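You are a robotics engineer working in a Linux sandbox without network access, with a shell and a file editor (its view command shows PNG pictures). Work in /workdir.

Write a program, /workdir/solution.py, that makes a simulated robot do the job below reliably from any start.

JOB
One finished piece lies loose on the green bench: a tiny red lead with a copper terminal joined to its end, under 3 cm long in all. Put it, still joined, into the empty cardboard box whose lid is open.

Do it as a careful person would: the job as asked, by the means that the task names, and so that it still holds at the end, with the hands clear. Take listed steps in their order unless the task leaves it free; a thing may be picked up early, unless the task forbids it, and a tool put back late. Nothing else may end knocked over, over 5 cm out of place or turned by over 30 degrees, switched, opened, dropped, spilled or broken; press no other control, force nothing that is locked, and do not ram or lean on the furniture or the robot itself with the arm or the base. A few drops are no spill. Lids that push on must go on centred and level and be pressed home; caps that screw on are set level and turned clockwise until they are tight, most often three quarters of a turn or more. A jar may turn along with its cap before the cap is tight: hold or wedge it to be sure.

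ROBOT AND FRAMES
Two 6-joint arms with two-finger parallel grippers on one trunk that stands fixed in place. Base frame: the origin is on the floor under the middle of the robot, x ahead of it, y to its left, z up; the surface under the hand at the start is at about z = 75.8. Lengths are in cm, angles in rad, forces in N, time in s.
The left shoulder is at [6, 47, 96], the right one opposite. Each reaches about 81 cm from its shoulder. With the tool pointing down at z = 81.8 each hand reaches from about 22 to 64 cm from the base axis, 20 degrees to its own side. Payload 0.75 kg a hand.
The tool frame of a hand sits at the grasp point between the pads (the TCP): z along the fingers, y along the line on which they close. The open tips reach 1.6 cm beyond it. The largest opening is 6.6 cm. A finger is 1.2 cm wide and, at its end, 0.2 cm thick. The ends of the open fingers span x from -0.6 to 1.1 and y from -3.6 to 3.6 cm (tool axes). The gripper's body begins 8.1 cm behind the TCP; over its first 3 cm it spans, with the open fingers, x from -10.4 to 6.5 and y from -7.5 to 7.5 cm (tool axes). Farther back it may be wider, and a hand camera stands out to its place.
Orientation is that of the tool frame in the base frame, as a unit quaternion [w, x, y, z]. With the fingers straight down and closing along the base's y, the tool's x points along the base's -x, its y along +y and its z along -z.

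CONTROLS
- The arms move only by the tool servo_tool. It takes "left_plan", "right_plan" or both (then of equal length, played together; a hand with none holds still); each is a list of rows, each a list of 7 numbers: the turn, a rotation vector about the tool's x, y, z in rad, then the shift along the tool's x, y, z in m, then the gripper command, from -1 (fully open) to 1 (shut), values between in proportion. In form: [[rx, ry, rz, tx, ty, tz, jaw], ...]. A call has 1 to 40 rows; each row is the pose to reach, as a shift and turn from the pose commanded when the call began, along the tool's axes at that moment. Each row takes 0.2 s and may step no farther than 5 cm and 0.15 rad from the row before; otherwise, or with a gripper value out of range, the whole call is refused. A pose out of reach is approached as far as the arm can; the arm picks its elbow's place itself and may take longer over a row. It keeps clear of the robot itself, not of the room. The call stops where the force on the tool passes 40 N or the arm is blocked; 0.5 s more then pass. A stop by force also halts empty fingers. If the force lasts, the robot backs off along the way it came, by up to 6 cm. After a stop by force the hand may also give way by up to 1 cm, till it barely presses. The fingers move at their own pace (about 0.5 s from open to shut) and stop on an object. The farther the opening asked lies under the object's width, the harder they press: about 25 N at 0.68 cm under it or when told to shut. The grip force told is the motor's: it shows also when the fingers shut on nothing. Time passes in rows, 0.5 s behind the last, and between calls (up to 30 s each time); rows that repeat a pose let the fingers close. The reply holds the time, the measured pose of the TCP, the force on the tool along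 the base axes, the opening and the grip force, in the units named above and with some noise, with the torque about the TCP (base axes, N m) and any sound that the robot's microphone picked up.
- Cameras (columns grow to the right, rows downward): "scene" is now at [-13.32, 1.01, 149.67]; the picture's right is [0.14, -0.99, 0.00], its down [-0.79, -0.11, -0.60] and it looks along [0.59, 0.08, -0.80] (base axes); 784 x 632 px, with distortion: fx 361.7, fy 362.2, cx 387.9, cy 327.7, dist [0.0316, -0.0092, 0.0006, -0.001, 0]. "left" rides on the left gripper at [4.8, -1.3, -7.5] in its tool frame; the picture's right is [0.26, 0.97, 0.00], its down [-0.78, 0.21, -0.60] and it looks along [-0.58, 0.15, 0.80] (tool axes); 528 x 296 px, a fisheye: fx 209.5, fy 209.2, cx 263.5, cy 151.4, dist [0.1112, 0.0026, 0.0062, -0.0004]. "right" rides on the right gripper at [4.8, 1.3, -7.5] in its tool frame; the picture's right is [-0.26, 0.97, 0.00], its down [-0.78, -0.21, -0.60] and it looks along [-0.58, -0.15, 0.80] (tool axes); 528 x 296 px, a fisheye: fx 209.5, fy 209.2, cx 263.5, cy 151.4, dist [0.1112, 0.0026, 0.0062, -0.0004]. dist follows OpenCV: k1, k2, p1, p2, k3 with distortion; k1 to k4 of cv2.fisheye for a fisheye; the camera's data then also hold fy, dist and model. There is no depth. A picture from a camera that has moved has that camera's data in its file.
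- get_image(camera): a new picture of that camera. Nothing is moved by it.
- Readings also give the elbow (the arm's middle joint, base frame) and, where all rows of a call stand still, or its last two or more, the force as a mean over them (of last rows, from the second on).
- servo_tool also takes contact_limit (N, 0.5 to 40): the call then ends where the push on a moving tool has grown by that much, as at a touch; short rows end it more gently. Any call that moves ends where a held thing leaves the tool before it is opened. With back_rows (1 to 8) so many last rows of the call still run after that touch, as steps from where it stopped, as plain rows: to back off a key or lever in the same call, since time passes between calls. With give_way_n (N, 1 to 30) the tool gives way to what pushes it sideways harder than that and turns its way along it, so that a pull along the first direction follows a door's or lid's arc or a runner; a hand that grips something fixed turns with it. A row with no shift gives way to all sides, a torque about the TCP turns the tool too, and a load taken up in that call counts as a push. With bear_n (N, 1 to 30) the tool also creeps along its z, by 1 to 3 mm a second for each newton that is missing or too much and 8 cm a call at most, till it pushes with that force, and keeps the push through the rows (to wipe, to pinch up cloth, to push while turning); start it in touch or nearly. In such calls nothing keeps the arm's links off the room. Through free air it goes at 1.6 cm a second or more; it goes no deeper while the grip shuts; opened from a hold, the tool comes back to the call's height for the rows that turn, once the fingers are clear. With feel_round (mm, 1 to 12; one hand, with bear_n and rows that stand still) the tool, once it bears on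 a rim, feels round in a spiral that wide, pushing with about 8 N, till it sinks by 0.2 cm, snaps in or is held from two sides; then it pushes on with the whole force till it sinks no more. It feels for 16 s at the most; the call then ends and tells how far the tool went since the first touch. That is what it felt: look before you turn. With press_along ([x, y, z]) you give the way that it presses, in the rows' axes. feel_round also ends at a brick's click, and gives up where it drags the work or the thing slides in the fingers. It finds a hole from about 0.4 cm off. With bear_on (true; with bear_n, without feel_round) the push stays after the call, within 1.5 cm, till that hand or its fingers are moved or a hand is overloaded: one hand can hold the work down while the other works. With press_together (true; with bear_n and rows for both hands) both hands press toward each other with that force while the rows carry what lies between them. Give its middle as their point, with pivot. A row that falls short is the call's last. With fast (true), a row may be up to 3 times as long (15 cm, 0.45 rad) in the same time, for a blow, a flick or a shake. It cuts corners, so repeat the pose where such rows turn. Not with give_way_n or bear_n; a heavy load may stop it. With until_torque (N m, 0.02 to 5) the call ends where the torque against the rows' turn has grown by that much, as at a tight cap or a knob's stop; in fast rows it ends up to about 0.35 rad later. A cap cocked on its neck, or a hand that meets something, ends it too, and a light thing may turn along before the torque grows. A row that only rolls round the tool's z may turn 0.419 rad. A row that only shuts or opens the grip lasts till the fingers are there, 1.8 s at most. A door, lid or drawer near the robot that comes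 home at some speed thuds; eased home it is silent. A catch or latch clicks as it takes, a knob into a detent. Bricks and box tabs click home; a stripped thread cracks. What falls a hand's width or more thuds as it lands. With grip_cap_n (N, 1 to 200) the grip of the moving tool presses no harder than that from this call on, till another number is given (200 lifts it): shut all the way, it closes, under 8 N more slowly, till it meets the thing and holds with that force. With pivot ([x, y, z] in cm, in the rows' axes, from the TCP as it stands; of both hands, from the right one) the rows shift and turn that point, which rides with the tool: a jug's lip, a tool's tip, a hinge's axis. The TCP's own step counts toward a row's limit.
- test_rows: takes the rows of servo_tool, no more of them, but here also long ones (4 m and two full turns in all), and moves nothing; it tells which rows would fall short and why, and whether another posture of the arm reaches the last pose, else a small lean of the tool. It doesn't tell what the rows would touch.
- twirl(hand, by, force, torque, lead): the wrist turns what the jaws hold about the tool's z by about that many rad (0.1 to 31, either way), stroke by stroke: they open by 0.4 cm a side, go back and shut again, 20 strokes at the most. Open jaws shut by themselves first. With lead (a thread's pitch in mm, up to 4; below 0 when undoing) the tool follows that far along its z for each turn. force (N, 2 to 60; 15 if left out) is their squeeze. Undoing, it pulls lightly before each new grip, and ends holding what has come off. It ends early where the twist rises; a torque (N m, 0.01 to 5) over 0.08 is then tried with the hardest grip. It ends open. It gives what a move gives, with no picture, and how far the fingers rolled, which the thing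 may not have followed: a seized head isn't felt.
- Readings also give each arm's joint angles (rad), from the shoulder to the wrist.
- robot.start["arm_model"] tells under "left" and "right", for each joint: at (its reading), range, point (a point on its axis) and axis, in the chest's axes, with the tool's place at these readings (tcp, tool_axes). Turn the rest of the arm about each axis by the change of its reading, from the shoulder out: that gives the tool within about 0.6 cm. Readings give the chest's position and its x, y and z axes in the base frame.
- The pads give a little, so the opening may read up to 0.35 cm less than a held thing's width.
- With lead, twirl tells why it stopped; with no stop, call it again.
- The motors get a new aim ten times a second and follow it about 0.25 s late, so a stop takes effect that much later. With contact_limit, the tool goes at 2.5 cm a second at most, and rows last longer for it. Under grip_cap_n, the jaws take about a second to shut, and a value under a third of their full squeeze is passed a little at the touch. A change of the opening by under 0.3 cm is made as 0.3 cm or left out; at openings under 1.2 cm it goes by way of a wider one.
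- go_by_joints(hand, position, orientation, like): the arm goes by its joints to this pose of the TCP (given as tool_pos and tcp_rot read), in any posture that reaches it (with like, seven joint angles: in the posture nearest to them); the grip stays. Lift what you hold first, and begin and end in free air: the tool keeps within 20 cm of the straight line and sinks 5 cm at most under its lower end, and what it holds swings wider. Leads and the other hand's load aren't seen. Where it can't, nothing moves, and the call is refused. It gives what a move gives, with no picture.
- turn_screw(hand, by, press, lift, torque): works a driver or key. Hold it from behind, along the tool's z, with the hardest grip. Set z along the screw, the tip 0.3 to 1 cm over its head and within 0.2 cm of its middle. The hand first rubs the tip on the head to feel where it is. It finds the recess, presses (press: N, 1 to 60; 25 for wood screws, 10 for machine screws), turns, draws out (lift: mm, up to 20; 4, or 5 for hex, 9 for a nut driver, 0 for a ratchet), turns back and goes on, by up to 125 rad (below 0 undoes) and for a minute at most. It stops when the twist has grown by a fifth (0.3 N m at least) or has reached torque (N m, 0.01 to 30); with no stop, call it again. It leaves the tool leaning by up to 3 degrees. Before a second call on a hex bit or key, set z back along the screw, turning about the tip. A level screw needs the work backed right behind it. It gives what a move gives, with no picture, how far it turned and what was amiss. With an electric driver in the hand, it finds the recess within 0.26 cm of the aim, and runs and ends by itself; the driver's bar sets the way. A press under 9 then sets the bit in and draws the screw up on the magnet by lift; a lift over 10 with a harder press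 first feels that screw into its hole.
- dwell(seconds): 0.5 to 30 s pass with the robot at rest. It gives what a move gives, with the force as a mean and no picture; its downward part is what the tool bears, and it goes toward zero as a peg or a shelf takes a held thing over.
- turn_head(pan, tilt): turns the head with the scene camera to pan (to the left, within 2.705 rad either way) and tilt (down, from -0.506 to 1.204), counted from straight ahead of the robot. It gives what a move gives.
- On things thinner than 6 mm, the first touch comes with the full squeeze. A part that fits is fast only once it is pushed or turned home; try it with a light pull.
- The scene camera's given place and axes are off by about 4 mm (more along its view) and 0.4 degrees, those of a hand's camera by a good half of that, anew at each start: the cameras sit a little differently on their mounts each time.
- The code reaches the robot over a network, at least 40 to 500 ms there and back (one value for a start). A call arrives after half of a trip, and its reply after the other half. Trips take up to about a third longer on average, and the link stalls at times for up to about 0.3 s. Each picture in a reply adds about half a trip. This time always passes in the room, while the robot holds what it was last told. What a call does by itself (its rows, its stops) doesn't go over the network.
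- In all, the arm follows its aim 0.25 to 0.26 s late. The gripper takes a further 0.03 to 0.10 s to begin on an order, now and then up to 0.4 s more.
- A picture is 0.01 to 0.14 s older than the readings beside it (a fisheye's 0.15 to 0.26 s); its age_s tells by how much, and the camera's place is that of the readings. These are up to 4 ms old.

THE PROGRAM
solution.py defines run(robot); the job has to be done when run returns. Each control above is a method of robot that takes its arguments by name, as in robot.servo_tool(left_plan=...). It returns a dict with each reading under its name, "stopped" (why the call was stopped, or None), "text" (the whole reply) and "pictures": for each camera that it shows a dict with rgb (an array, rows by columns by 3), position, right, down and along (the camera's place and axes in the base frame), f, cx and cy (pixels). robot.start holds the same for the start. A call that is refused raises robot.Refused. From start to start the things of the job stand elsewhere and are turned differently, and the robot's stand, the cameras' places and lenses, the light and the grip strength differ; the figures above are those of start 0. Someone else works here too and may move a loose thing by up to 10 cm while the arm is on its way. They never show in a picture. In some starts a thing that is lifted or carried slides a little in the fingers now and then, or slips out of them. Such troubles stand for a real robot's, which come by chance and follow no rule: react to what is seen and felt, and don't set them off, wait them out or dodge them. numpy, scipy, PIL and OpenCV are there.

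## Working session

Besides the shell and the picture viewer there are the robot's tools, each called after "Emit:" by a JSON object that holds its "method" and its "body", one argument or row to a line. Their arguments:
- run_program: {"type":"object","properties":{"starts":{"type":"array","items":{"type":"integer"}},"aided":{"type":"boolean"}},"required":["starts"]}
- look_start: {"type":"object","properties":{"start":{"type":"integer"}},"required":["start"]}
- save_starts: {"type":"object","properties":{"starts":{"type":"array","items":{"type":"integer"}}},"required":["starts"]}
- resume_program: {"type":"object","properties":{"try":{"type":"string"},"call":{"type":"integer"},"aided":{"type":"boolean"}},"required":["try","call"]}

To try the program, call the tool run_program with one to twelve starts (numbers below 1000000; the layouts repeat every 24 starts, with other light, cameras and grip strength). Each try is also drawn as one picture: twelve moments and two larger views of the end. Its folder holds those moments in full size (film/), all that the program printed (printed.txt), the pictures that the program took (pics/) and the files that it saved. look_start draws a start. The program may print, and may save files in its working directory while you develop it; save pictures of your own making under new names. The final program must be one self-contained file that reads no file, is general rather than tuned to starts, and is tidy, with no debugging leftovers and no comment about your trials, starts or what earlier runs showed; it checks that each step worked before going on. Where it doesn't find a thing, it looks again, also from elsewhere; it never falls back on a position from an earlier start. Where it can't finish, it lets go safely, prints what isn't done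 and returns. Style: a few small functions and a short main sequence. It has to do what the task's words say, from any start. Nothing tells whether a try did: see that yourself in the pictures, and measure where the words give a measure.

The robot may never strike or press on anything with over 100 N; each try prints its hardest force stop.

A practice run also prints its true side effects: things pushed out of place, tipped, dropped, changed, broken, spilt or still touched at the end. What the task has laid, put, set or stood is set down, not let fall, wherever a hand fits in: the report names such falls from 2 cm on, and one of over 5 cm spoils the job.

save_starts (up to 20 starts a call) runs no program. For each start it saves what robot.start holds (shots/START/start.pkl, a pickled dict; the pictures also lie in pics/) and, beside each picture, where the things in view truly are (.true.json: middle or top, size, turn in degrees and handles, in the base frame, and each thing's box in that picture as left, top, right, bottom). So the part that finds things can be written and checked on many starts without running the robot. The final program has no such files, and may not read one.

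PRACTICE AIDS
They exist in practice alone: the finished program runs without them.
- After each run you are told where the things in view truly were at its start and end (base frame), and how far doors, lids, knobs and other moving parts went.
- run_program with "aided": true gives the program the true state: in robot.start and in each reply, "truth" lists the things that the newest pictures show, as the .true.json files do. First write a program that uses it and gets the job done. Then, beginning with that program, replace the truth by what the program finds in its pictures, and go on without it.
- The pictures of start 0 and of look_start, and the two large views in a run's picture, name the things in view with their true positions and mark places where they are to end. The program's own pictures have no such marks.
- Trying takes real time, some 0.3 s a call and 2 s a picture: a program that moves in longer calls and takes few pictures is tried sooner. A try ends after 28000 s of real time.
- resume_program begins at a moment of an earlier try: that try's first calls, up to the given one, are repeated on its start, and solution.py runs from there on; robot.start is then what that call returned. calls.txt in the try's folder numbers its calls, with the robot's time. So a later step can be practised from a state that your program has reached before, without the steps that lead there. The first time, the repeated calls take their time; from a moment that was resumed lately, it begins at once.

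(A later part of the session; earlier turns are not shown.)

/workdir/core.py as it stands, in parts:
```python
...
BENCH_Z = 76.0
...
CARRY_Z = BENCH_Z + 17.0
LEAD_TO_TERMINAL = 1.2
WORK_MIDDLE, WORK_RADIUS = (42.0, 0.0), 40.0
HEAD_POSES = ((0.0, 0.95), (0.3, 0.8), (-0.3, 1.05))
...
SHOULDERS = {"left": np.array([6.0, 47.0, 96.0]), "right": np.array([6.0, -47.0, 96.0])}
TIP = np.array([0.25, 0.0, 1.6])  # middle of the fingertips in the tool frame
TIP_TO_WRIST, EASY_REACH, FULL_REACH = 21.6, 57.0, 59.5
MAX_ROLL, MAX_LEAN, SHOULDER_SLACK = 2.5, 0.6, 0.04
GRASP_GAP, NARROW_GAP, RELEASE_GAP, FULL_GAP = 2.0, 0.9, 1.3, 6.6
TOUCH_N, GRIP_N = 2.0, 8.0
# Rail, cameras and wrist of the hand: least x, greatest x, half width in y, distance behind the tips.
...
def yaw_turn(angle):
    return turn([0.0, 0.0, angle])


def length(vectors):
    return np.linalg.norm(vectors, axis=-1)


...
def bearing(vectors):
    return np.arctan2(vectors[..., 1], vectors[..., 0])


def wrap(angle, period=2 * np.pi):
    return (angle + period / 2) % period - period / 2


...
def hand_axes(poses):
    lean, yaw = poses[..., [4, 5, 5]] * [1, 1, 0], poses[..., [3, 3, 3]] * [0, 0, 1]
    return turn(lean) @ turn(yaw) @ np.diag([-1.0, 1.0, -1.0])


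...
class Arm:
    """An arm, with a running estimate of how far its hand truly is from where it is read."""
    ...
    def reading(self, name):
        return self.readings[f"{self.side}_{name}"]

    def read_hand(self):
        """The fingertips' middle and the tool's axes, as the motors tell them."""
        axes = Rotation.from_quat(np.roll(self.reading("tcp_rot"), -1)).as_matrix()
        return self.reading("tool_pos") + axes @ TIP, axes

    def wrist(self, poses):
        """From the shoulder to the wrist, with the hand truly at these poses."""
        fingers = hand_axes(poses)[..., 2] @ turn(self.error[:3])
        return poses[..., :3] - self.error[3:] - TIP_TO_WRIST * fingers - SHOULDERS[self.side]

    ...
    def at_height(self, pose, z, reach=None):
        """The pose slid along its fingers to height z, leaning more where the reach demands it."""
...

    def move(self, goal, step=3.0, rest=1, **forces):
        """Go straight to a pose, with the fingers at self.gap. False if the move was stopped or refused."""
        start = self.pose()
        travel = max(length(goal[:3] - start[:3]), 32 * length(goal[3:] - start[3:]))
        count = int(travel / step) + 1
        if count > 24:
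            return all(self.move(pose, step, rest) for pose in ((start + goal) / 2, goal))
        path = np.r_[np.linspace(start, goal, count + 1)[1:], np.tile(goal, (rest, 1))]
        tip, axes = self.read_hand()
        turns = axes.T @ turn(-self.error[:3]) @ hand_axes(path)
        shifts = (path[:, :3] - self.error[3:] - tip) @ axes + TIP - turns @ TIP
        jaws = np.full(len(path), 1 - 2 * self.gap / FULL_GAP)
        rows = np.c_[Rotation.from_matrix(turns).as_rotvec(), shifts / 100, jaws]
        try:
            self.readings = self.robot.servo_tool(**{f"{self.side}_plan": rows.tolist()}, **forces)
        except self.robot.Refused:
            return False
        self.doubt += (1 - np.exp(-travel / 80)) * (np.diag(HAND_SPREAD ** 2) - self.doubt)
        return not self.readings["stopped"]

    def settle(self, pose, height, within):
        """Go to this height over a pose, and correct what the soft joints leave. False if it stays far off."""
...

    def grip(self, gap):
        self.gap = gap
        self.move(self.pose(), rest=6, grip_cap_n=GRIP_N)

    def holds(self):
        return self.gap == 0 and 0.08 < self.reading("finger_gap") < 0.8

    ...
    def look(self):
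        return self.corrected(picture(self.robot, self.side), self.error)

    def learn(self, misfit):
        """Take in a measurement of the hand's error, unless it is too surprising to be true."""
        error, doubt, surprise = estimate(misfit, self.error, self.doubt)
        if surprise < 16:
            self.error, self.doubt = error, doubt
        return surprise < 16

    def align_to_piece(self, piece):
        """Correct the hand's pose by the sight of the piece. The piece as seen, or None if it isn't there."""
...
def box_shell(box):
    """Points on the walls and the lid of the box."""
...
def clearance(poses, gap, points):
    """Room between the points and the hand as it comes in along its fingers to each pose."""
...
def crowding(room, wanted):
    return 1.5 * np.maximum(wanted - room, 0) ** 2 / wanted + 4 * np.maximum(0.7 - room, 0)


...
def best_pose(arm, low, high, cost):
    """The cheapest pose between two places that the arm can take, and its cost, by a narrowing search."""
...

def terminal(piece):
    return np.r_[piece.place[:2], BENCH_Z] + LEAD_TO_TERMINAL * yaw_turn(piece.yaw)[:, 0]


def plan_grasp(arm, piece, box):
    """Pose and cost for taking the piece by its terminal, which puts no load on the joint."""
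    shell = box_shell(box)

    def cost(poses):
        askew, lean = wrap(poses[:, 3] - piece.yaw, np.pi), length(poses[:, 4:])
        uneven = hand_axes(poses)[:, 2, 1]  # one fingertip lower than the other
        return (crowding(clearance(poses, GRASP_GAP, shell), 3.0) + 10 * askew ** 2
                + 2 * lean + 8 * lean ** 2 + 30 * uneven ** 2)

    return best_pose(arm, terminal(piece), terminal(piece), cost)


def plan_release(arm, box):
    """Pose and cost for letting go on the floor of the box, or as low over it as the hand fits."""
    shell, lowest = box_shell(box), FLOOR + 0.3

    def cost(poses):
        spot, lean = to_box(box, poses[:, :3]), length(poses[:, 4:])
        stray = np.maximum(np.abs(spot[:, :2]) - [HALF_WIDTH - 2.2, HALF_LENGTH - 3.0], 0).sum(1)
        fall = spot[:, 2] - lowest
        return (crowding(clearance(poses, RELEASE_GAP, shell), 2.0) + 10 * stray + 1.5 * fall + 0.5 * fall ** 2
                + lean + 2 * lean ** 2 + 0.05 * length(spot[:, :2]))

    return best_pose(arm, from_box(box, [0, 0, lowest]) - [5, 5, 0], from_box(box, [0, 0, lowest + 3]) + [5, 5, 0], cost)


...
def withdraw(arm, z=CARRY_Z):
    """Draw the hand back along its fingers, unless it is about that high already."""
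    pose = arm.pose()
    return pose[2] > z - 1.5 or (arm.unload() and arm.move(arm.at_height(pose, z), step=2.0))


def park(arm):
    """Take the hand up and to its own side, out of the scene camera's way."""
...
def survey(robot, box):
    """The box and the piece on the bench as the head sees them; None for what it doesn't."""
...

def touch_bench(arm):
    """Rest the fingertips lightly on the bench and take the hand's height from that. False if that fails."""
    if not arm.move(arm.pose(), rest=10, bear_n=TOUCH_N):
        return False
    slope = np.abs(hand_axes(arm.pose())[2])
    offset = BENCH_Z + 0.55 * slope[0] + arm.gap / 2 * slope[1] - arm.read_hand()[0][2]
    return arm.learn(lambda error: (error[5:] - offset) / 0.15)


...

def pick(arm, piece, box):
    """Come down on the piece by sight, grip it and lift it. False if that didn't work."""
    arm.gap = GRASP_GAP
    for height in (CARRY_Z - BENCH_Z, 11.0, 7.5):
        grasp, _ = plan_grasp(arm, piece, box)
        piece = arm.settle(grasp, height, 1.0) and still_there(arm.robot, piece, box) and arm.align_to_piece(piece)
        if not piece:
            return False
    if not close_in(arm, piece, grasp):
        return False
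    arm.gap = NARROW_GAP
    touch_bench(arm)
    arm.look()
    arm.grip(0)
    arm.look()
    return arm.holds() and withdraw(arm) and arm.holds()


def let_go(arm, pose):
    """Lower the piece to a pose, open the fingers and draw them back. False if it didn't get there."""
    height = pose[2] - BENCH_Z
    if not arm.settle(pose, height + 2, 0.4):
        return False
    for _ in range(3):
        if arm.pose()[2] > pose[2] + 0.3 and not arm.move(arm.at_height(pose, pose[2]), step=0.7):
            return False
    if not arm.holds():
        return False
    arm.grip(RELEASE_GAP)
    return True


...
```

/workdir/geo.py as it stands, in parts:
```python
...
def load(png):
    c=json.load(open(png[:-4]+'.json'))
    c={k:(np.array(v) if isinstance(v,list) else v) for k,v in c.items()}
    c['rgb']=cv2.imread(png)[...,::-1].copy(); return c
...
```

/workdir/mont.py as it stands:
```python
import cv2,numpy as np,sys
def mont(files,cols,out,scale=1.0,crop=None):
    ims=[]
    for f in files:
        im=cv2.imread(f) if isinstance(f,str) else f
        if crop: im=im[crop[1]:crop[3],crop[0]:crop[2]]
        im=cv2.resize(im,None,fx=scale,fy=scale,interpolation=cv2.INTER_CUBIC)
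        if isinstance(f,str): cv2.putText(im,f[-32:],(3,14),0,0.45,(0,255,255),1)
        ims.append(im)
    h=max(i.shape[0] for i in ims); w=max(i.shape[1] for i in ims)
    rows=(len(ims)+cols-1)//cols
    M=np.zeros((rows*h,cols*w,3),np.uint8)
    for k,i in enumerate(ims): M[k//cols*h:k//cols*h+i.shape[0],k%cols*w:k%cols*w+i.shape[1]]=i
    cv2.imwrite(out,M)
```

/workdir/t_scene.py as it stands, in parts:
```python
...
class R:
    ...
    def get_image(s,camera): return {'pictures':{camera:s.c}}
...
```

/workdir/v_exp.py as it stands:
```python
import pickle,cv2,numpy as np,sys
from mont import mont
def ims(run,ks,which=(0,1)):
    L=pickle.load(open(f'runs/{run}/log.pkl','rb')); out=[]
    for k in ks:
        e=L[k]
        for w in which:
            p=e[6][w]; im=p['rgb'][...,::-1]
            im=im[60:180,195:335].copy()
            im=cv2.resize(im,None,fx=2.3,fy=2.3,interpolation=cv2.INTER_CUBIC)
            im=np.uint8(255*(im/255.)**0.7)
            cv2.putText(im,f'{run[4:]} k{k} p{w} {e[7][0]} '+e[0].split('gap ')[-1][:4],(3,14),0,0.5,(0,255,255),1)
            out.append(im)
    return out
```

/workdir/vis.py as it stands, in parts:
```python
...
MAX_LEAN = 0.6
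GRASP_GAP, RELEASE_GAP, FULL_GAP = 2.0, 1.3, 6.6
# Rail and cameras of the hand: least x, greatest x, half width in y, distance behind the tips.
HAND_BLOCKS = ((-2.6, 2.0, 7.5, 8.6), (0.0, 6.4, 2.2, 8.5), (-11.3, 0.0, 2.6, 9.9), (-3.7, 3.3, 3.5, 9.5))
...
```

View /workdir/v/a.png

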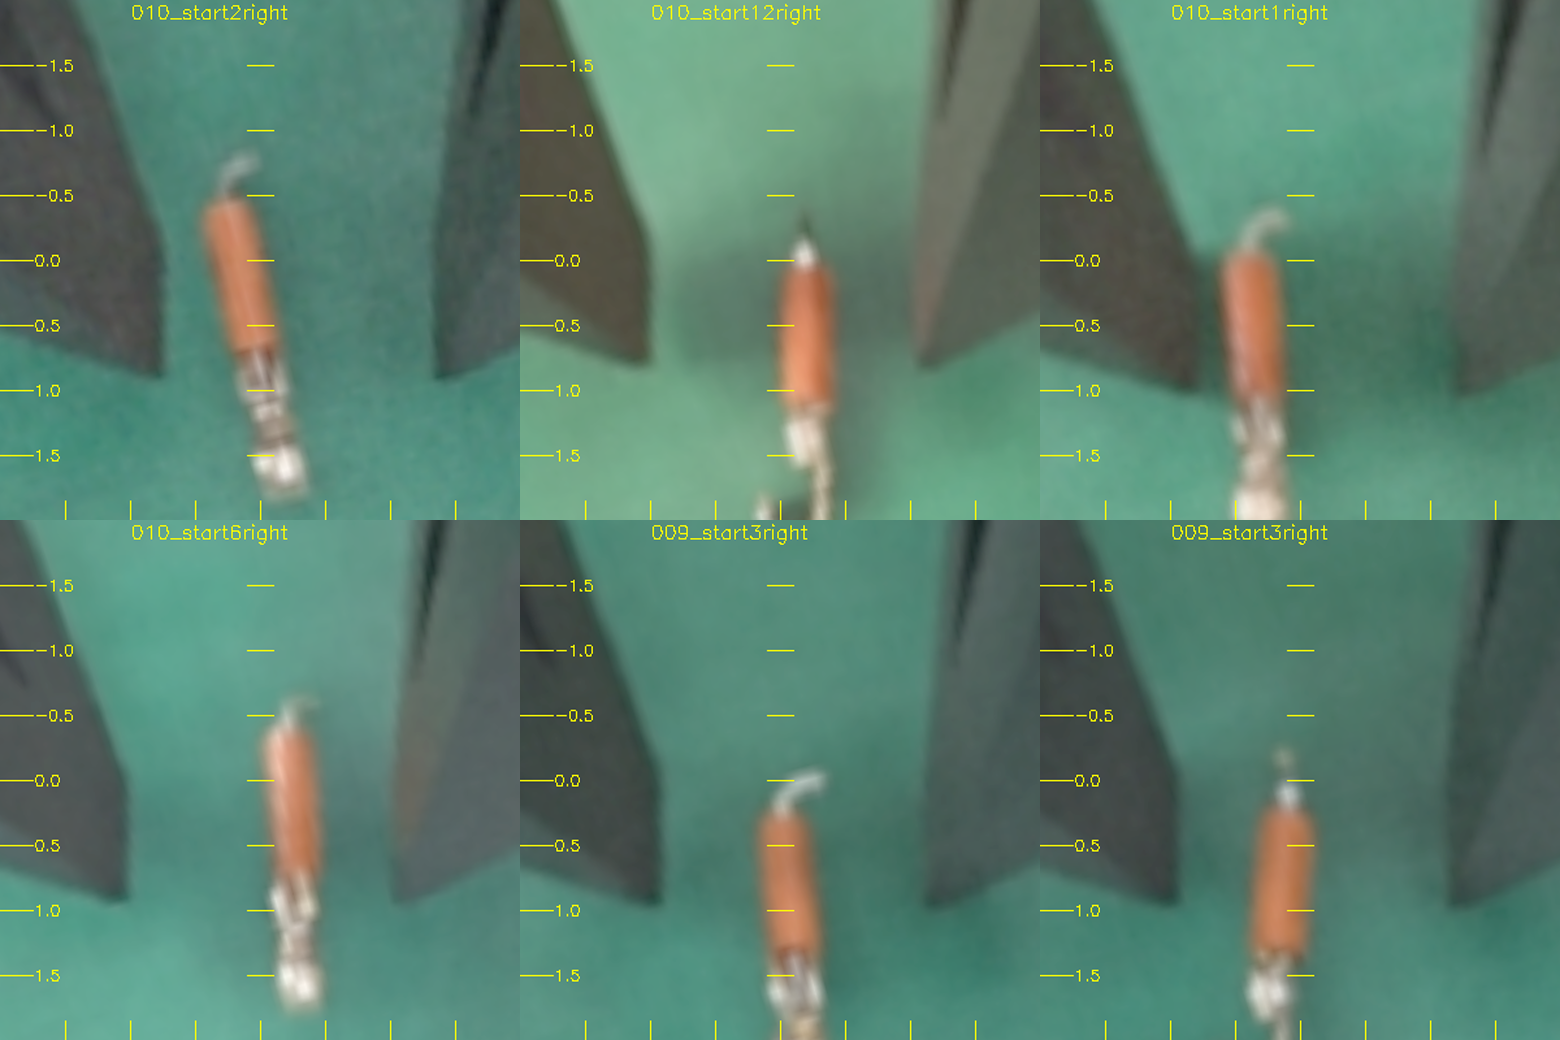

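```bash
cd /workdir && cp core.py core_v3.py && python3 - <<'EOF'
s=open('core.py').read()
def rep(a,b,n=1):
    global s
    assert s.count(a)>=1,a
    s=s.replace(a,b) if n==0 else s.replace(a,b,n)
rep("LEAD_TO_TERMINAL = 1.2\n","# Along the piece from the middle of its red sleeve: the place for the fingertips, and the terminal's end.\nGRIP_AT, TERMINAL_END = -0.4, 1.7\n")
rep("TIP = np.array([0.25, 0.0, 1.6])","TIP = np.array([0.38, 0.0, 1.6])")
rep("GRASP_GAP, NARROW_GAP, RELEASE_GAP, FULL_GAP = 2.0, 0.9, 1.3, 6.6\nTOUCH_N, GRIP_N = 2.0, 8.0","GRASP_GAP, RELEASE_GAP, FULL_GAP = 2.0, 1.3, 6.6\nTOUCH_N, GRIP_N = 4.0, 15.0")
rep('''    def move(self, goal, step=3.0, rest=1, **forces):
        """Go straight to a pose, with the fingers at self.gap. False if the move was stopped or refused."""''','''    def move(self, goal, step=3.0, rest=1, then_gap=None, **forces):
        """Go straight to a pose, rest there, and then set the fingers. False if that was stopped or refused."""''')
rep('''        jaws = np.full(len(path), 1 - 2 * self.gap / FULL_GAP)
        rows = np.c_[Rotation.from_matrix(turns).as_rotvec(), shifts / 100, jaws]
''','''        rows = [[*row, self.jaw()] for row in np.c_[Rotation.from_matrix(turns).as_rotvec(), shifts / 100].tolist()]
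        if then_gap is not None:
            self.gap = then_gap
            rows += [[*rows[-1][:6], self.jaw()]] * 8
''')
rep('rows.tolist()}','rows}')
rep('''    def grip(self, gap):
        self.gap = gap
        self.move(self.pose(), rest=6, grip_cap_n=GRIP_N)

''','''    def jaw(self):
        return 1 - 2 * self.gap / FULL_GAP

''')
rep('''def terminal(piece):
    return np.r_[piece.place[:2], BENCH_Z] + LEAD_TO_TERMINAL * yaw_turn(piece.yaw)[:, 0]
''','''def along_piece(piece, distance):
    return np.r_[piece.place[:2], BENCH_Z] + distance * yaw_turn(piece.yaw)[:, 0]
''')
a=s.index('def plan_grasp'); b=s.index('def plan_release')
s=s[:a]+'''def plan_grasp(arm, piece, box):
    """Pose and cost for taking the piece by the free half of its sleeve, which puts no load on the joint."""
    shell, spot = box_shell(box), along_piece(piece, GRIP_AT)

    def cost(poses):
        askew, lean, axes = wrap(poses[:, 3] - piece.yaw, np.pi), length(poses[:, 4:]), hand_axes(poses)
        # The corners of the tips that lie over the sleeve have to be the lowest, or they ride over it.
        raised = np.maximum(axes[:, :, 2] @ yaw_turn(piece.yaw)[:, 0] + 0.1, 0)
        return (crowding(clearance(poses, GRASP_GAP, shell), 3.0) + 10 * askew ** 2 + 2 * lean + 8 * lean ** 2
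                + 10 * raised + 40 * raised ** 2 + 50 * axes[:, 2, 1] ** 2)

    return best_pose(arm, spot, spot, cost)


'''+s[b:]
a=s.index('def touch_bench'); b=s.index('def pick(')
s=s[:a]+'''def touch_bench(arm, pose):
    """Rest the fingertips lightly on the bench and take the hand's height from that. False if that fails."""
    if not arm.move(pose, rest=10, bear_n=TOUCH_N):
        return False
    slope = np.abs(hand_axes(arm.pose())[2])
    offset = BENCH_Z + 0.5 * slope[0] + arm.gap / 2 * slope[1] - arm.read_hand()[0][2]
    return arm.learn(lambda error: (error[5:] - offset) / 0.1)


def close_in(arm, piece, grasp):
    """From above the piece, rest the fingertips on the bench at either side of its sleeve."""
    for height, within in ((3.5, 0.5), (1.0, 0.25)):
        if not (arm.settle(grasp, height, within) and arm.align_to_piece(piece)):
            return False
    pose = arm.at_height(grasp, arm.pose()[2])
    for _ in range(6):
        piece = touch_bench(arm, pose) and find_piece(arm.look(), piece.place, 4, 0.04)
        if not piece:
            return False
        pose = arm.pose()
        miss = (along_piece(piece, GRIP_AT) - pose[:3]) * [1, 1, 0]
        if np.all(np.abs(miss @ yaw_turn(piece.yaw))[:2] < [0.17, 0.4]):
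            return True
        pose[:3] += miss
    return False


'''+s[b:]
rep('''    arm.gap = NARROW_GAP
    touch_bench(arm)
    arm.look()
    arm.grip(0)
    arm.look()
''','''    arm.move(arm.pose(), rest=4, then_gap=0, bear_n=TOUCH_N, grip_cap_n=GRIP_N)
''')
rep("    arm.grip(RELEASE_GAP)\n","    arm.move(arm.pose(), rest=0, then_gap=RELEASE_GAP)\n")
open('core.py','w').write(s)
EOF
cat > exp2_tail.py <<'EOF'

# ================================================================ repeated pick experiment
import pickle, re
np.set_printoptions(suppress=True, precision=2, linewidth=200)
class _Proxy:
    def __init__(s, r): s.r = r; s.start = r.start; s.Refused = r.Refused; s.sounds = []; s.truth = {}; s.zs = []; s.side = 'left'; s.keys = set()
    def __getattr__(s, n):
        def call(**k):
            r = getattr(s.r, n)(**k)
            for x in r.get('truth') or []:
                s.truth[x['name'].split()[-1]] = x
            h = [l.replace('heard: ', '') for l in r['text'].split('\n') if 'heard' in l]
            if h and not s.keys: s.keys = 1; print({a: b for a, b in r.items() if not a.startswith(('left', 'right', 'text', 'truth', 'pic', 'chest'))})
            s.sounds += h
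            if r.get('stopped'): s.sounds.append('STOP')
            if 'bear_n' in k: s.zs.append((round(r[s.side + '_tool_pos'][2] - 76, 2), round(r[s.side + '_force'][2])))
            return r
        return call
    def take(s):
        x, s.sounds = s.sounds, []
        return ','.join(x) or '-'

_fp = find_piece; _seen = []
def find_piece(*a, **k):
    r = _fp(*a, **k)
    if len(a) > 2 and a[2] == 4 and r: _seen.append((round(float((ARM.pose()[:3] - r.place) @ yaw_turn(r.yaw)[:, 0] - GRIP_AT), 2), round(float((ARM.pose()[:3] - r.place) @ yaw_turn(r.yaw)[:, 1]), 2))); PICS.append(a[0])
    return r

def run(robot):
    global ARM, PICS
    robot = _Proxy(robot)
    arms = [Arm(robot, side) for side in SHOULDERS]
    seed = int(abs(robot.start['left_tool_pos'][0] * 1000 + robot.start['right_tool_pos'][1] * 100))
    rng = np.random.default_rng(seed)
    log = []
    try:
        for k in range(CYCLES):
            for arm in arms: park(arm)
            box, piece = survey(robot, None)
            if not piece: print('lost'); break
            costs = [plan_grasp(a, piece, box)[1] for a in arms]
            i = int(np.argmin(np.array(costs) + rng.uniform(0, 2.5, 2)))
            ARM = arm = arms[i]; robot.side = arm.side; robot.zs = []; _seen.clear(); PICS = []
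            arm.gap = GRASP_GAP
            for height in (17, 11.0, 7.5):
                grasp, _ = plan_grasp(arm, piece, box)
                piece = arm.settle(grasp, height, 1.0) and arm.align_to_piece(piece)
                if not piece: break
            if not piece: print('moved'); continue
            if not close_in(arm, piece, grasp): print('close_in failed', robot.zs, _seen); continue
            s0 = robot.take()
            pose = arm.pose()
            arm.move(arm.pose(), rest=4, then_gap=0, bear_n=TOUCH_N, grip_cap_n=GRIP_N)
            s1 = robot.take(); g, f = arm.reading('finger_gap'), arm.reading('grasp_force')
            p1 = arm.look()
            withdraw(arm, BENCH_Z + 5)
            p2 = arm.look(); z = [robot.truth[n]['centre'][2] for n in ('terminal', 'lead')]
            s2 = robot.take()
            if arm.holds():
                down = grasp.copy(); down[2] += 0.6
                turnby = rng.uniform(-0.9, 0.9)
                if abs(down[3] + turnby - bearing(arm.wrist(down))) < MAX_ROLL and clearance(np.array([down + [0, 0, 0, turnby, 0, 0]]), 2, box_shell(box))[0] > 2:
                    down[3] += turnby; down[4:] *= 0.5
                    if length(arm.wrist(down)) > 58: down[4:] *= 2
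                let_go(arm, down)
            s3 = robot.take()
            withdraw(arm, BENCH_Z + 5); p3 = arm.look()
            dist = np.linalg.norm(np.subtract(robot.truth['terminal']['centre'], robot.truth['lead']['centre']))
            ax = hand_axes(pose)
            line = '%d %s c%.1f skew %.0f dip %.0f side %.0f touch %s miss %s gap %.2f F %.0f z %s | %s | %s | %s | %s | sep %.2f' % (k, arm.side[0], costs[i], np.degrees(wrap(pose[3] - piece.yaw)), -np.degrees(ax[:, 2] @ yaw_turn(piece.yaw)[:, 0]), np.degrees(ax[2, 1]), robot.zs, _seen, g, f, z, s0, s1, s2, s3, dist)
            print(line.replace(', ', ' '))
            log.append((line, 0, 0, 0, 0, 0, [PICS[-1], p1, p2, p3], arm.side))
            if abs(dist - 1.13) > 0.25: break
    finally:
        pickle.dump(log, open('log.pkl', 'wb'))
CYCLES = 6
EOF
cat core.py exp2_tail.py > solution.py; python3 -c "import solution"
```

```text
(no output)
```

Emit:
{"method": "run_program", "body": {
  "starts": [0,2,3,6,12,13],
  "aided": true
}}

```text
start 0: the program ran to its end; ended at 215 s after 142 calls; force stops 0; side effects: none; picture: runs/011_start0/film.png
truly, at the start (base frame, cm): joined copper terminal middle [37.0, -5.0, 76.3], turned 0.0 degrees; packing box middle [42.7, 19.5, 79.2], turned -12.0 degrees; packing box lid middle [45.6, 33.5, 86.4], turned to 150.0 degrees (shut 0.0, open 150.0); joined red lead middle [38.1, -4.9, 76.2], turned 0.0 degrees; power bank middle [35.5, 37.0, 77.1], turned -98.0 degrees; used blue glove middle [46.7, 47.0, 81.3]; teal scrap pail middle [46.4, 47.4, 81.3], turned -90.0 degrees; earphone cord middle [46.1, 36.2, 76.1]; earphone middle [39.3, 46.2, 76.7], turned -85.0 degrees; tea bottle cap middle [53.3, 60.7, 93.3], turned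 -162.0 degrees; parts scale tare button middle [58.4, 5.5, 77.9], slid to -0.0 (shut 0.0, open 0.2)
truly, at the end (base frame, cm): joined copper terminal middle [35.7, -4.5, 76.2], turned 51.0 degrees; packing box middle [42.7, 19.5, 79.2], turned -12.0 degrees; joined red lead middle [36.7, -5.0, 76.2], turned 51.0 degrees; parts scale tare button middle [58.4, 5.5, 77.9], slid to -0.0 (shut 0.0, open 0.2); parts scoop middle [66.0, -15.0, 77.6], turned 0.0 degrees; parts scale middle [67.0, 11.0, 76.9], turned -90.0 degrees; packing box lid middle [45.6, 33.5, 86.4], turned to 150.0 degrees (shut 0.0, open 150.0); power bank middle [35.5, 37.0, 77.1], turned -98.0 degrees
truly, parts that move: packing box lid turns from 0 (shut) to 150 (open) degrees: 150 at the start, 150 to 150 on the way, 150 at the end; parts scale tare button slides from 0 (shut) to 2 (open) mm: -0 at the start, -0 to -0 on the way, -0 at the end
0 l c0.9 skew 177 dip 11 side -5 touch [(2.04 10) (2.03 9) (2.05 9) (1.98 9)] miss [(-0.14 0.43) (-0.09 0.4) (-0.16 0.38)] gap 0.32 F 15 z [80.4 80.3] | - | - | - | - | sep 1.12
1 r c0.3 skew 179 dip 6 side 0 touch [(1.77 9) (1.77 10)] miss [(-0.17 0.08)] gap 0.29 F 15 z [80.7 80.7] | - | - | - | - | sep 1.11
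2 l c0.9 skew 177 dip 12 side -4 touch [(2.05 8) (2.05 10) (2.04 9) (2.07 9) (2.06 8) (1.99 9)] miss [(-0.26 0.35) (-0.26 0.32) (-0.3 0.29) (-0.2 0.11) (-0.06 0.01)] gap 0.25 F 15 z [81.4 80.8] | - | - | - | - | sep 1.12
moved
close_in failed [(1.78, 8)] []
close_in failed [(2.1, 8)] []

start 2: the program ran to its end; ended at 156 s after 118 calls; force stops 1, the hardest at 40 N; side effects: none; picture: runs/011_start2/film.png
truly, at the start (base frame, cm): joined copper terminal middle [27.0, -10.0, 76.3], turned 0.0 degrees; packing box middle [35.0, 4.9, 79.2], turned -89.0 degrees; packing box lid middle [49.3, 5.1, 86.4], turned to 150.0 degrees (shut 0.0, open 150.0); joined red lead middle [28.1, -9.9, 76.2], turned 0.0 degrees; earphone jack middle [46.6, 25.0, 76.3], turned -90.0 degrees; earphone cord middle [36.1, 31.2, 76.1]; parts scale middle [57.0, 6.0, 76.9], turned -90.0 degrees; parts scoop middle [56.0, -20.0, 77.6], turned 0.0 degrees; power bank middle [25.5, 32.0, 77.1], turned -98.0 degrees; used blue glove middle [36.7, 42.0, 81.3]; teal scrap pail middle [36.4, 42.4, 81.3], turned -90.0 degrees; earphone middle [29.3, 41.2, 76.7], turned -85.0 degrees
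truly, at the end (base frame, cm): joined copper terminal middle [26.9, -10.1, 76.2], turned 72.0 degrees; packing box middle [35.0, 4.9, 79.2], turned -89.0 degrees; joined red lead middle [28.0, -10.3, 76.2], turned 72.0 degrees; packing box lid middle [49.3, 5.1, 86.4], turned to 150.0 degrees (shut 0.0, open 150.0); tea bottle cap middle [43.3, 55.7, 93.3], turned -162.0 degrees; used blue glove middle [36.7, 42.0, 81.3]; parts scoop middle [56.0, -20.0, 77.6], turned 0.0 degrees; teal scrap pail middle [36.4, 42.4, 81.3], turned -90.0 degrees; earphone middle [29.3, 41.2, 76.7], turned -85.0 degrees; power bank middle [25.5, 32.0, 77.1], turned -98.0 degrees; parts scale middle [57.0, 6.0, 76.9], turned -90.0 degrees; tea bottle middle [43.3, 55.7, 85.0], turned -162.0 degrees; phone middle [30.6, 54.8, 76.4], turned -102.0 degrees; earphone cord middle [36.1, 31.2, 76.1]
truly, parts that move: packing box lid turns from 0 (shut) to 150 (open) degrees: 150 at the start, 150 to 150 on the way, 150 at the end; parts scale tare button slides from 0 (shut) to 2 (open) mm: -0 at the start, -0 to -0 on the way, -0 at the end
close_in failed [(2.02, 0)] []
close_in failed [(2.0, 7), (2.0, 10), (2.0, 8), (2.02, 10), (2.05, 9), (2.06, 9)] [(-0.31, 0.24), (-0.33, 0.24), (-0.33, 0.19), (-0.31, 0.15), (-0.32, 0.13), (-0.18, -0.0)]
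2 r c0.3 skew 180 dip 6 side 0 touch [(1.52 8) (1.52 11)] miss [(0.17 -0.13)] gap 0.23 F 16 z [81.0 80.9] | STOP | - | - | - | sep 1.12
close_in failed [(1.97, 8), (1.97, 10), (1.99, 8), (2.02, 10), (2.03, 9), (2.04, 10)] [(-0.23, 0.13), (-0.22, 0.15), (-0.22, 0.12), (-0.24, 0.09), (-0.24, 0.04), (-0.23, 0.07)]
moved
moved

start 3: the program ran to its end; ended at 236 s after 169 calls; force stops 1, the hardest at 125 N; side effects: none; picture: runs/011_start3/film.png
truly, at the start (base frame, cm): joined copper terminal middle [32.0, -5.0, 76.3], turned 0.0 degrees; packing box middle [42.0, 6.4, 79.2], turned -171.0 degrees; packing box lid middle [44.2, -7.7, 86.4], turned to 150.0 degrees (shut 0.0, open 150.0); joined red lead middle [33.1, -4.9, 76.2], turned 0.0 degrees; parts scoop middle [61.0, -15.0, 77.6], turned 0.0 degrees; power bank middle [30.5, 37.0, 77.1], turned -98.0 degrees; parts scale tare button middle [53.4, 5.5, 77.9], slid to -0.0 (shut 0.0, open 0.2); earphone cord middle [41.1, 36.2, 76.1]; earphone jack middle [51.6, 30.0, 76.3], turned -90.0 degrees; used blue glove middle [41.7, 47.0, 81.3]; parts scale middle [62.0, 11.0, 76.9], turned -90.0 degrees; teal scrap pail middle [41.4, 47.4, 81.3], turned -90.0 degrees; earphone middle [34.3, 46.2, 76.7], turned -85.0 degrees
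truly, at the end (base frame, cm): joined copper terminal middle [34.8, -4.5, 76.3], turned 11.0 degrees; packing box middle [42.0, 6.4, 79.2], turned -171.0 degrees; joined red lead middle [35.9, -4.2, 76.2], turned 11.0 degrees; packing box lid middle [44.2, -7.7, 86.4], turned to 150.0 degrees (shut 0.0, open 150.0); parts scale tare button middle [53.4, 5.5, 77.9], slid to -0.0 (shut 0.0, open 0.2); parts scoop middle [61.0, -15.0, 77.6], turned 0.0 degrees; parts scale middle [62.0, 11.0, 76.9], turned -90.0 degrees; power bank middle [30.5, 37.0, 77.1], turned -98.0 degrees; used blue glove middle [41.7, 47.0, 81.3]; teal scrap pail middle [41.4, 47.4, 81.3], turned -90.0 degrees; earphone middle [34.3, 46.2, 76.7], turned -85.0 degrees; tea bottle cap middle [48.3, 60.7, 93.3], turned -162.0 degrees; earphone cord middle [41.1, 36.2, 76.1]; earphone jack middle [51.6, 30.0, 76.3], turned -90.0 degrees; phone middle [35.6, 59.8, 76.4], turned -102.0 degrees; tea bottle middle [48.3, 60.7, 85.0], turned -162.0 degrees
truly, parts that move: packing box lid turns from 0 (shut) to 150 (open) degrees: 150 at the start, 150 to 150 on the way, 150 at the end; parts scale tare button slides from 0 (shut) to 2 (open) mm: -0 at the start, -0 to -0 on the way, -0 at the end
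0 r c1.3 skew -176 dip 10 side -3 touch [(1.78 8) (1.74 9)] miss [(0.17 0.14)] gap 0.24 F 17 z [81.1 80.9] | - | - | - | - | sep 1.11
close_in failed [(1.89, 9), (1.9, 10), (1.91, 10), (1.92, 9), (1.93, 10), (1.95, 9)] [(-0.25, 0.22), (-0.27, 0.18), (-0.25, 0.17), (-0.27, 0.16), (-0.28, 0.15), (-0.23, 0.09)]
2 r c1.1 skew -177 dip 11 side -2 touch [(1.75 7) (1.76 -1)] miss [(-0.08 -0.23)] gap 0.40 F 0 z [76.3 76.2] | - | STOP | - | - | sep 1.12
close_in failed [(1.89, 9), (1.88, 10), (1.88, 9), (1.9, 10), (1.9, 9), (1.89, 10)] [(-0.18, -0.22), (-0.36, -0.32), (-0.34, -0.28), (-0.38, -0.24), (-0.39, -0.17), (-0.34, -0.0)]
4 l c2.7 skew -180 dip 22 side -3 touch [(2.03 10) (2.05 10) (2.08 10) (2.02 10)] miss [(-0.11 0.43) (-0.17 0.38) (-0.13 0.35)] gap 0.24 F 17 z [80.4 80.3] | - | - | - | - | sep 1.14
5 r c2.2 skew -179 dip 20 side 0 touch [(1.82 8) (1.82 11)] miss [(-0.14 -0.2)] gap 0.24 F 17 z [81.1 81.0] | - | - | - | - | sep 1.14

start 6: the program ran to its end; ended at 251 s after 179 calls; force stops 0; side effects: none; picture: runs/011_start6/film.png
truly, at the start (base frame, cm): packing box middle [53.0, 1.9, 79.2], turned -35.0 degrees; packing box lid middle [61.1, 13.6, 86.4], turned to 150.0 degrees (shut 0.0, open 150.0)
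truly, at the end (base frame, cm): joined copper terminal middle [46.2, -7.5, 76.3], turned -110.0 degrees; packing box middle [55.6, -4.3, 79.2], turned -17.0 degrees; joined red lead middle [45.9, -8.6, 76.2], turned -110.0 degrees; parts scale tare button middle [66.4, -16.2, 77.9], slid to -0.0 (shut 0.0, open 0.2); packing box lid middle [59.9, 9.4, 86.4], turned to 150.0 degrees (shut 0.0, open 150.0); parts scoop middle [57.3, -36.1, 77.6], turned -45.0 degrees; parts scale middle [76.4, -18.4, 76.9], turned -135.0 degrees; power bank middle [72.5, 22.3, 77.1], turned -143.0 degrees; earphone cord middle [79.4, 14.2, 76.1]
truly, parts that move: packing box lid turns from 0 (shut) to 150 (open) degrees: 150 at the start, 150 to 150 on the way, 150 at the end; parts scale tare button slides from 0 (shut) to 2 (open) mm: -0 at the start, -0 to -0 on the way, -0 at the end
0 r c0.5 skew -177 dip 6 side 1 touch [(1.74 9) (1.74 11)] miss [(-0.08 0.0)] gap 0.32 F 16 z [80.4 80.4] | - | - | - | - | sep 1.11
1 r c1.5 skew 178 dip 5 side 2 touch [(1.75 10) (1.74 11)] miss [(0.06 -0.0)] gap 0.30 F 16 z [80.3 80.1] | - | - | - | - | sep 1.02
2 r c1.2 skew -5 dip 5 side -1 touch [(1.69 10) (1.69 10)] miss [(0.06 0.0)] gap 0.32 F 14 z [79.9 79.9] | - | - | - | - | sep 1.05
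3 r c0.7 skew -3 dip 6 side -0 touch [(1.69 10) (1.7 10)] miss [(0.0 -0.09)] gap 0.30 F 16 z [76.6 80.5] | - | - | - | - | sep 1.14
4 r c2.5 skew 4 dip 6 side -6 touch [(1.76 9) (1.71 9)] miss [(-0.1 0.07)] gap 0.25 F 17 z [76.4 80.2] | - | - | - | - | sep 1.02
5 r c3.6 skew 4 dip 6 side -7 touch [(1.79 9) (1.67 9)] miss [(0.01 0.02)] gap 0.30 F 17 z [80.3 80.3] | - | - | - | - | sep 1.14

start 12: the program ran to its end; ended at 228 s after 186 calls; force stops 0; side effects: none; picture: runs/011_start12/film.png
truly, at the start (base frame, cm): packing box middle [32.3, -4.8, 79.2], turned 102.0 degrees; packing box lid middle [18.3, -7.7, 86.4], turned to 150.0 degrees (shut 0.0, open 150.0); parts scale tare button middle [53.4, -4.5, 77.9], slid to -0.0 (shut 0.0, open 0.2); power bank middle [30.5, 27.0, 77.1], turned -98.0 degrees; earphone cord middle [41.1, 26.2, 76.1]; earphone jack middle [51.6, 20.0, 76.3], turned -90.0 degrees; parts scale middle [62.0, 1.0, 76.9], turned -90.0 degrees; parts scoop middle [61.0, -25.0, 77.6], turned 0.0 degrees
truly, at the end (base frame, cm): joined copper terminal middle [30.4, -16.0, 76.2], turned 105.0 degrees; packing box middle [32.3, -4.8, 79.2], turned 102.0 degrees; joined red lead middle [31.4, -15.6, 76.2], turned 105.0 degrees; packing box lid middle [18.3, -7.7, 86.4], turned to 150.0 degrees (shut 0.0, open 150.0); parts scale tare button middle [53.4, -4.5, 77.9], slid to -0.0 (shut 0.0, open 0.2); tea bottle cap middle [48.3, 50.7, 93.3], turned -162.0 degrees; parts scoop middle [61.0, -25.0, 77.6], turned 0.0 degrees; used blue glove middle [41.7, 37.0, 81.3]; teal scrap pail middle [41.4, 37.4, 81.3], turned -90.0 degrees; earphone middle [34.3, 36.2, 76.7], turned -85.0 degrees; power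 bank middle [30.5, 27.0, 77.1], turned -98.0 degrees; parts scale middle [62.0, 1.0, 76.9], turned -90.0 degrees; phone middle [35.6, 49.8, 76.4], turned -102.0 degrees; tea bottle middle [48.3, 50.7, 85.0], turned -162.0 degrees; earphone cord middle [41.1, 26.2, 76.1]; earphone jack middle [51.6, 20.0, 76.3], turned -90.0 degrees
truly, parts that move: packing box lid turns from 0 (shut) to 150 (open) degrees: 150 at the start, 150 to 150 on the way, 150 at the end; parts scale tare button slides from 0 (shut) to 2 (open) mm: -0 at the start, -0 to -0 on the way, -0 at the end; nipper handle turns from 0 (shut) to 13 (open) degrees: -0 at the start, -0 to -0 on the way, -0 at the end
0 r c1.3 skew -173 dip 6 side 3 touch [(1.71 8) (1.72 12) (1.71 10) (1.68 6)] miss [(0.26 -0.24) (0.22 -0.23) (-0.01 -0.25)] gap 0.30 F 18 z [81.3 81.2] | - | - | - | - | sep 1.10
1 r c1.4 skew -172 dip 6 side 2 touch [(1.68 8) (1.69 8) (1.69 11)] miss [(0.38 0.14) (-0.01 -0.16)] gap 0.32 F 18 z [81.0 80.9] | - | - | - | - | sep 1.11
2 r c1.1 skew -173 dip 6 side 2 touch [(1.67 8) (1.66 8) (1.65 12)] miss [(0.49 0.21) (0.13 -0.24)] gap 0.32 F 17 z [81.1 81.0] | - | - | - | - | sep 1.05
3 r c0.9 skew 178 dip 5 side 3 touch [(1.65 9) (1.66 8) (1.63 12)] miss [(0.68 0.13) (0.02 -0.12)] gap 0.32 F 18 z [81.1 81.0] | - | - | - | - | sep 1.11
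4 r c1.2 skew -176 dip 6 side 2 touch [(1.67 8) (1.7 9)] miss [(0.07 0.38)] gap 0.25 F 17 z [81.2 81.3] | - | - | - | - | sep 1.02
5 r c0.8 skew 178 dip 5 side 2 touch [(1.65 9) (1.66 9) (1.67 12)] miss [(0.25 0.15) (-0.03 -0.07)] gap 0.25 F 17 z [80.9 81.0] | - | - | - | - | sep 1.08

start 13: the program ran to its end; ended at 226 s after 153 calls; force stops 0; side effects: none; picture: runs/011_start13/film.png
truly, at the start (base frame, cm): joined copper terminal middle [32.0, -15.0, 76.3], turned 0.0 degrees; packing box middle [36.6, -2.8, 79.2], turned 94.0 degrees; packing box lid middle [22.3, -3.7, 86.4], turned to 150.0 degrees (shut 0.0, open 150.0); parts scale tare button middle [53.4, -4.5, 77.9], slid to -0.0 (shut 0.0, open 0.2); power bank middle [30.5, 27.0, 77.1], turned -98.0 degrees; earphone jack middle [51.6, 20.0, 76.3], turned -90.0 degrees; joined red lead middle [33.1, -14.9, 76.2], turned 0.0 degrees; earphone cord middle [41.1, 26.2, 76.1]; parts scale middle [62.0, 1.0, 76.9], turned -90.0 degrees; parts scoop middle [61.0, -25.0, 77.6], turned 0.0 degrees; used blue glove middle [41.7, 37.0, 81.3]; teal scrap pail middle [41.4, 37.4, 81.3], turned -90.0 degrees; earphone middle [34.3, 36.2, 76.7], turned -85.0 degrees
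truly, at the end (base frame, cm): joined copper terminal middle [31.6, -14.0, 76.2], turned 56.0 degrees; packing box middle [36.6, -2.8, 79.2], turned 94.0 degrees; joined red lead middle [32.5, -14.5, 76.2], turned 56.0 degrees; packing box lid middle [22.3, -3.7, 86.4], turned to 150.0 degrees (shut 0.0, open 150.0); parts scale tare button middle [53.4, -4.5, 77.9], slid to -0.0 (shut 0.0, open 0.2); parts scoop middle [61.0, -25.0, 77.6], turned 0.0 degrees; tea bottle cap middle [48.3, 50.7, 93.3], turned -162.0 degrees; used blue glove middle [41.7, 37.0, 81.3]; teal scrap pail middle [41.4, 37.4, 81.3], turned -90.0 degrees; earphone middle [34.3, 36.2, 76.7], turned -85.0 degrees; parts scale middle [62.0, 1.0, 76.9], turned -90.0 degrees; power bank middle [30.5, 27.0, 77.1], turned -98.0 degrees; phone middle [35.6, 49.8, 76.4], turned -102.0 degrees; tea bottle middle [48.3, 50.7, 85.0], turned -162.0 degrees; earphone cord middle [41.1, 26.2, 76.1]; earphone jack middle [51.6, 20.0, 76.3], turned -90.0 degrees
truly, parts that move: packing box lid turns from 0 (shut) to 150 (open) degrees: 150 at the start, 150 to 150 on the way, 150 at the end; parts scale tare button slides from 0 (shut) to 2 (open) mm: -0 at the start, -0 to -0 on the way, -0 at the end; nipper handle turns from 0 (shut) to 13 (open) degrees: -0 at the start, -0 to -0 on the way, -0 at the end
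0 r c0.4 skew 177 dip 5 side 1 touch [(1.67 11) (1.67 8) (1.69 11) (1.68 10)] miss [(0.61 0.29) (0.18 -0.19) (0.08 -0.21)] gap 0.31 F 17 z [81.1 81.0] | - | - | - | - | sep 1.10
1 r c0.4 skew 178 dip 6 side 1 touch [(1.68 10) (1.68 11)] miss [(0.03 0.38)] gap 0.24 F 17 z [81.0 81.1] | - | - | - | - | sep 1.10
2 r c0.4 skew 179 dip 6 side 2 touch [(1.69 9) (1.69 10)] miss [(-0.03 0.04)] gap 0.24 F 17 z [81.1 81.2] | - | - | - | - | sep 1.10
3 r c0.4 skew 178 dip 6 side 1 touch [(1.68 8) (1.68 10)] miss [(0.02 0.06)] gap 0.24 F 18 z [81.0 81.1] | - | - | - | - | sep 1.14
moved
5 r c1.4 skew 174 dip 3 side 0 touch [(1.65 8) (1.62 10)] miss [(-0.01 0.04)] gap 0.24 F 17 z [81.1 81.1] | - | - | - | - | sep 1.03
```

```bash
cd /workdir && cat > t_calls.py <<'EOF'
import glob,sys,pickle,cv2,numpy as np
def calls_of(run):
    gi=[int(l.split()[0]) for l in open(f'runs/{run}/calls.txt') if 'get_image' in l]
    files=sorted(f for f in glob.glob(f'runs/{run}/pics/*.png') if '/000_' not in f)
    assert len(gi)==len(files),(len(gi),len(files))
    return list(zip(gi,files))
if __name__=='__main__':
    run=sys.argv[1]
    c=calls_of(run); sig={cv2.imread(f)[::7,::7,::-1].tobytes():n for n,f in c}
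    for e in pickle.load(open(f'runs/{run}/log.pkl','rb')):
        print(e[0][:40],[sig.get(np.ascontiguousarray(p['rgb'][::7,::7]).tobytes()) for p in e[6]])
EOF
python3 t_calls.py 011_start3; python3 t_calls.py 011_start2; python3 t_calls.py 011_start0; python3 -c "
from v_exp import *
a=ims('011_start3',[0,1,2,3],(0,1,2))+ims('010_start6',[5],(0,1,2))+ims('010_start12',[10],(0,1,2))
mont(a,6,'v/a.png')
"
```

```text
0 r c1.3 skew -176 dip 10 side -3 touch  [16, 18, 21, 28]
2 r c1.1 skew -177 dip 11 side -2 touch  [73, 75, 78, 79]
4 l c2.7 skew -180 dip 22 side -3 touch  [128, 130, 133, 140]
5 r c2.2 skew -179 dip 20 side 0 touch [ [157, 159, 162, 169]
2 r c0.3 skew 180 dip 6 side 0 touch [(1 [62, 64, 67, 74]
0 l c0.9 skew 177 dip 11 side -5 touch [ [20, 22, 25, 32]
1 r c0.3 skew 179 dip 6 side 0 touch [(1 [49, 51, 54, 61]
2 l c0.9 skew 177 dip 12 side -4 touch [ [86, 88, 91, 98]
```

View /workdir/v/a.png

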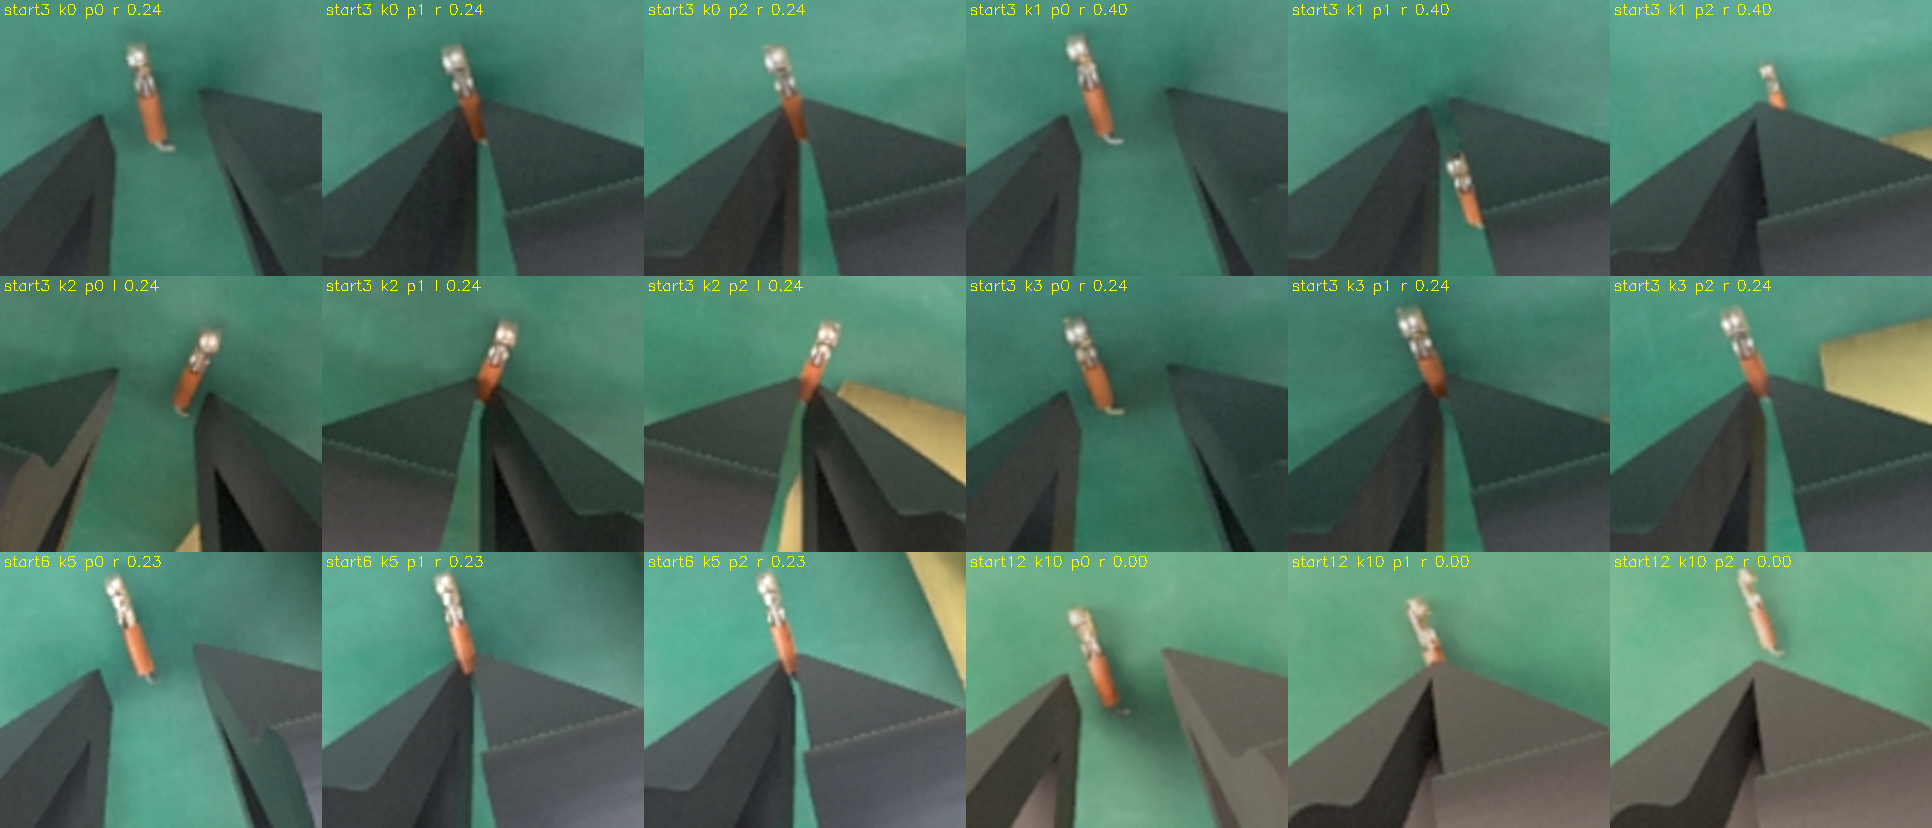

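```bash
cd /workdir && sed -n 68,80p runs/011_start3/calls.txt && cat > solution.py <<'EOF'
def run(robot):
    print(robot.start['text'][:600])
    o = 1 - 2 * 2.0 / 6.6
    r = robot.servo_tool(right_plan=[[0]*6 + [o]] * 5 + [[0]*6 + [1]] * 8, bear_n=4, grip_cap_n=15)
    print(r['text'][:2500])
    r = robot.get_image(camera='right')
    print([(x['name'], x['centre']) for x in r['truth'] if 'joined' in x['name']])
EOF
```

```text
68 95.9 s get_image
69 97.2 s servo_tool
70 98.3 s servo_tool
71 98.5 s get_image
72 101.5 s servo_tool
73 101.7 s get_image
74 104.7 s servo_tool
75 104.9 s get_image
76 106.4 s servo_tool
77 107.9 s servo_tool
78 108.1 s get_image
79 108.4 s get_image
80 109.5 s servo_tool
```

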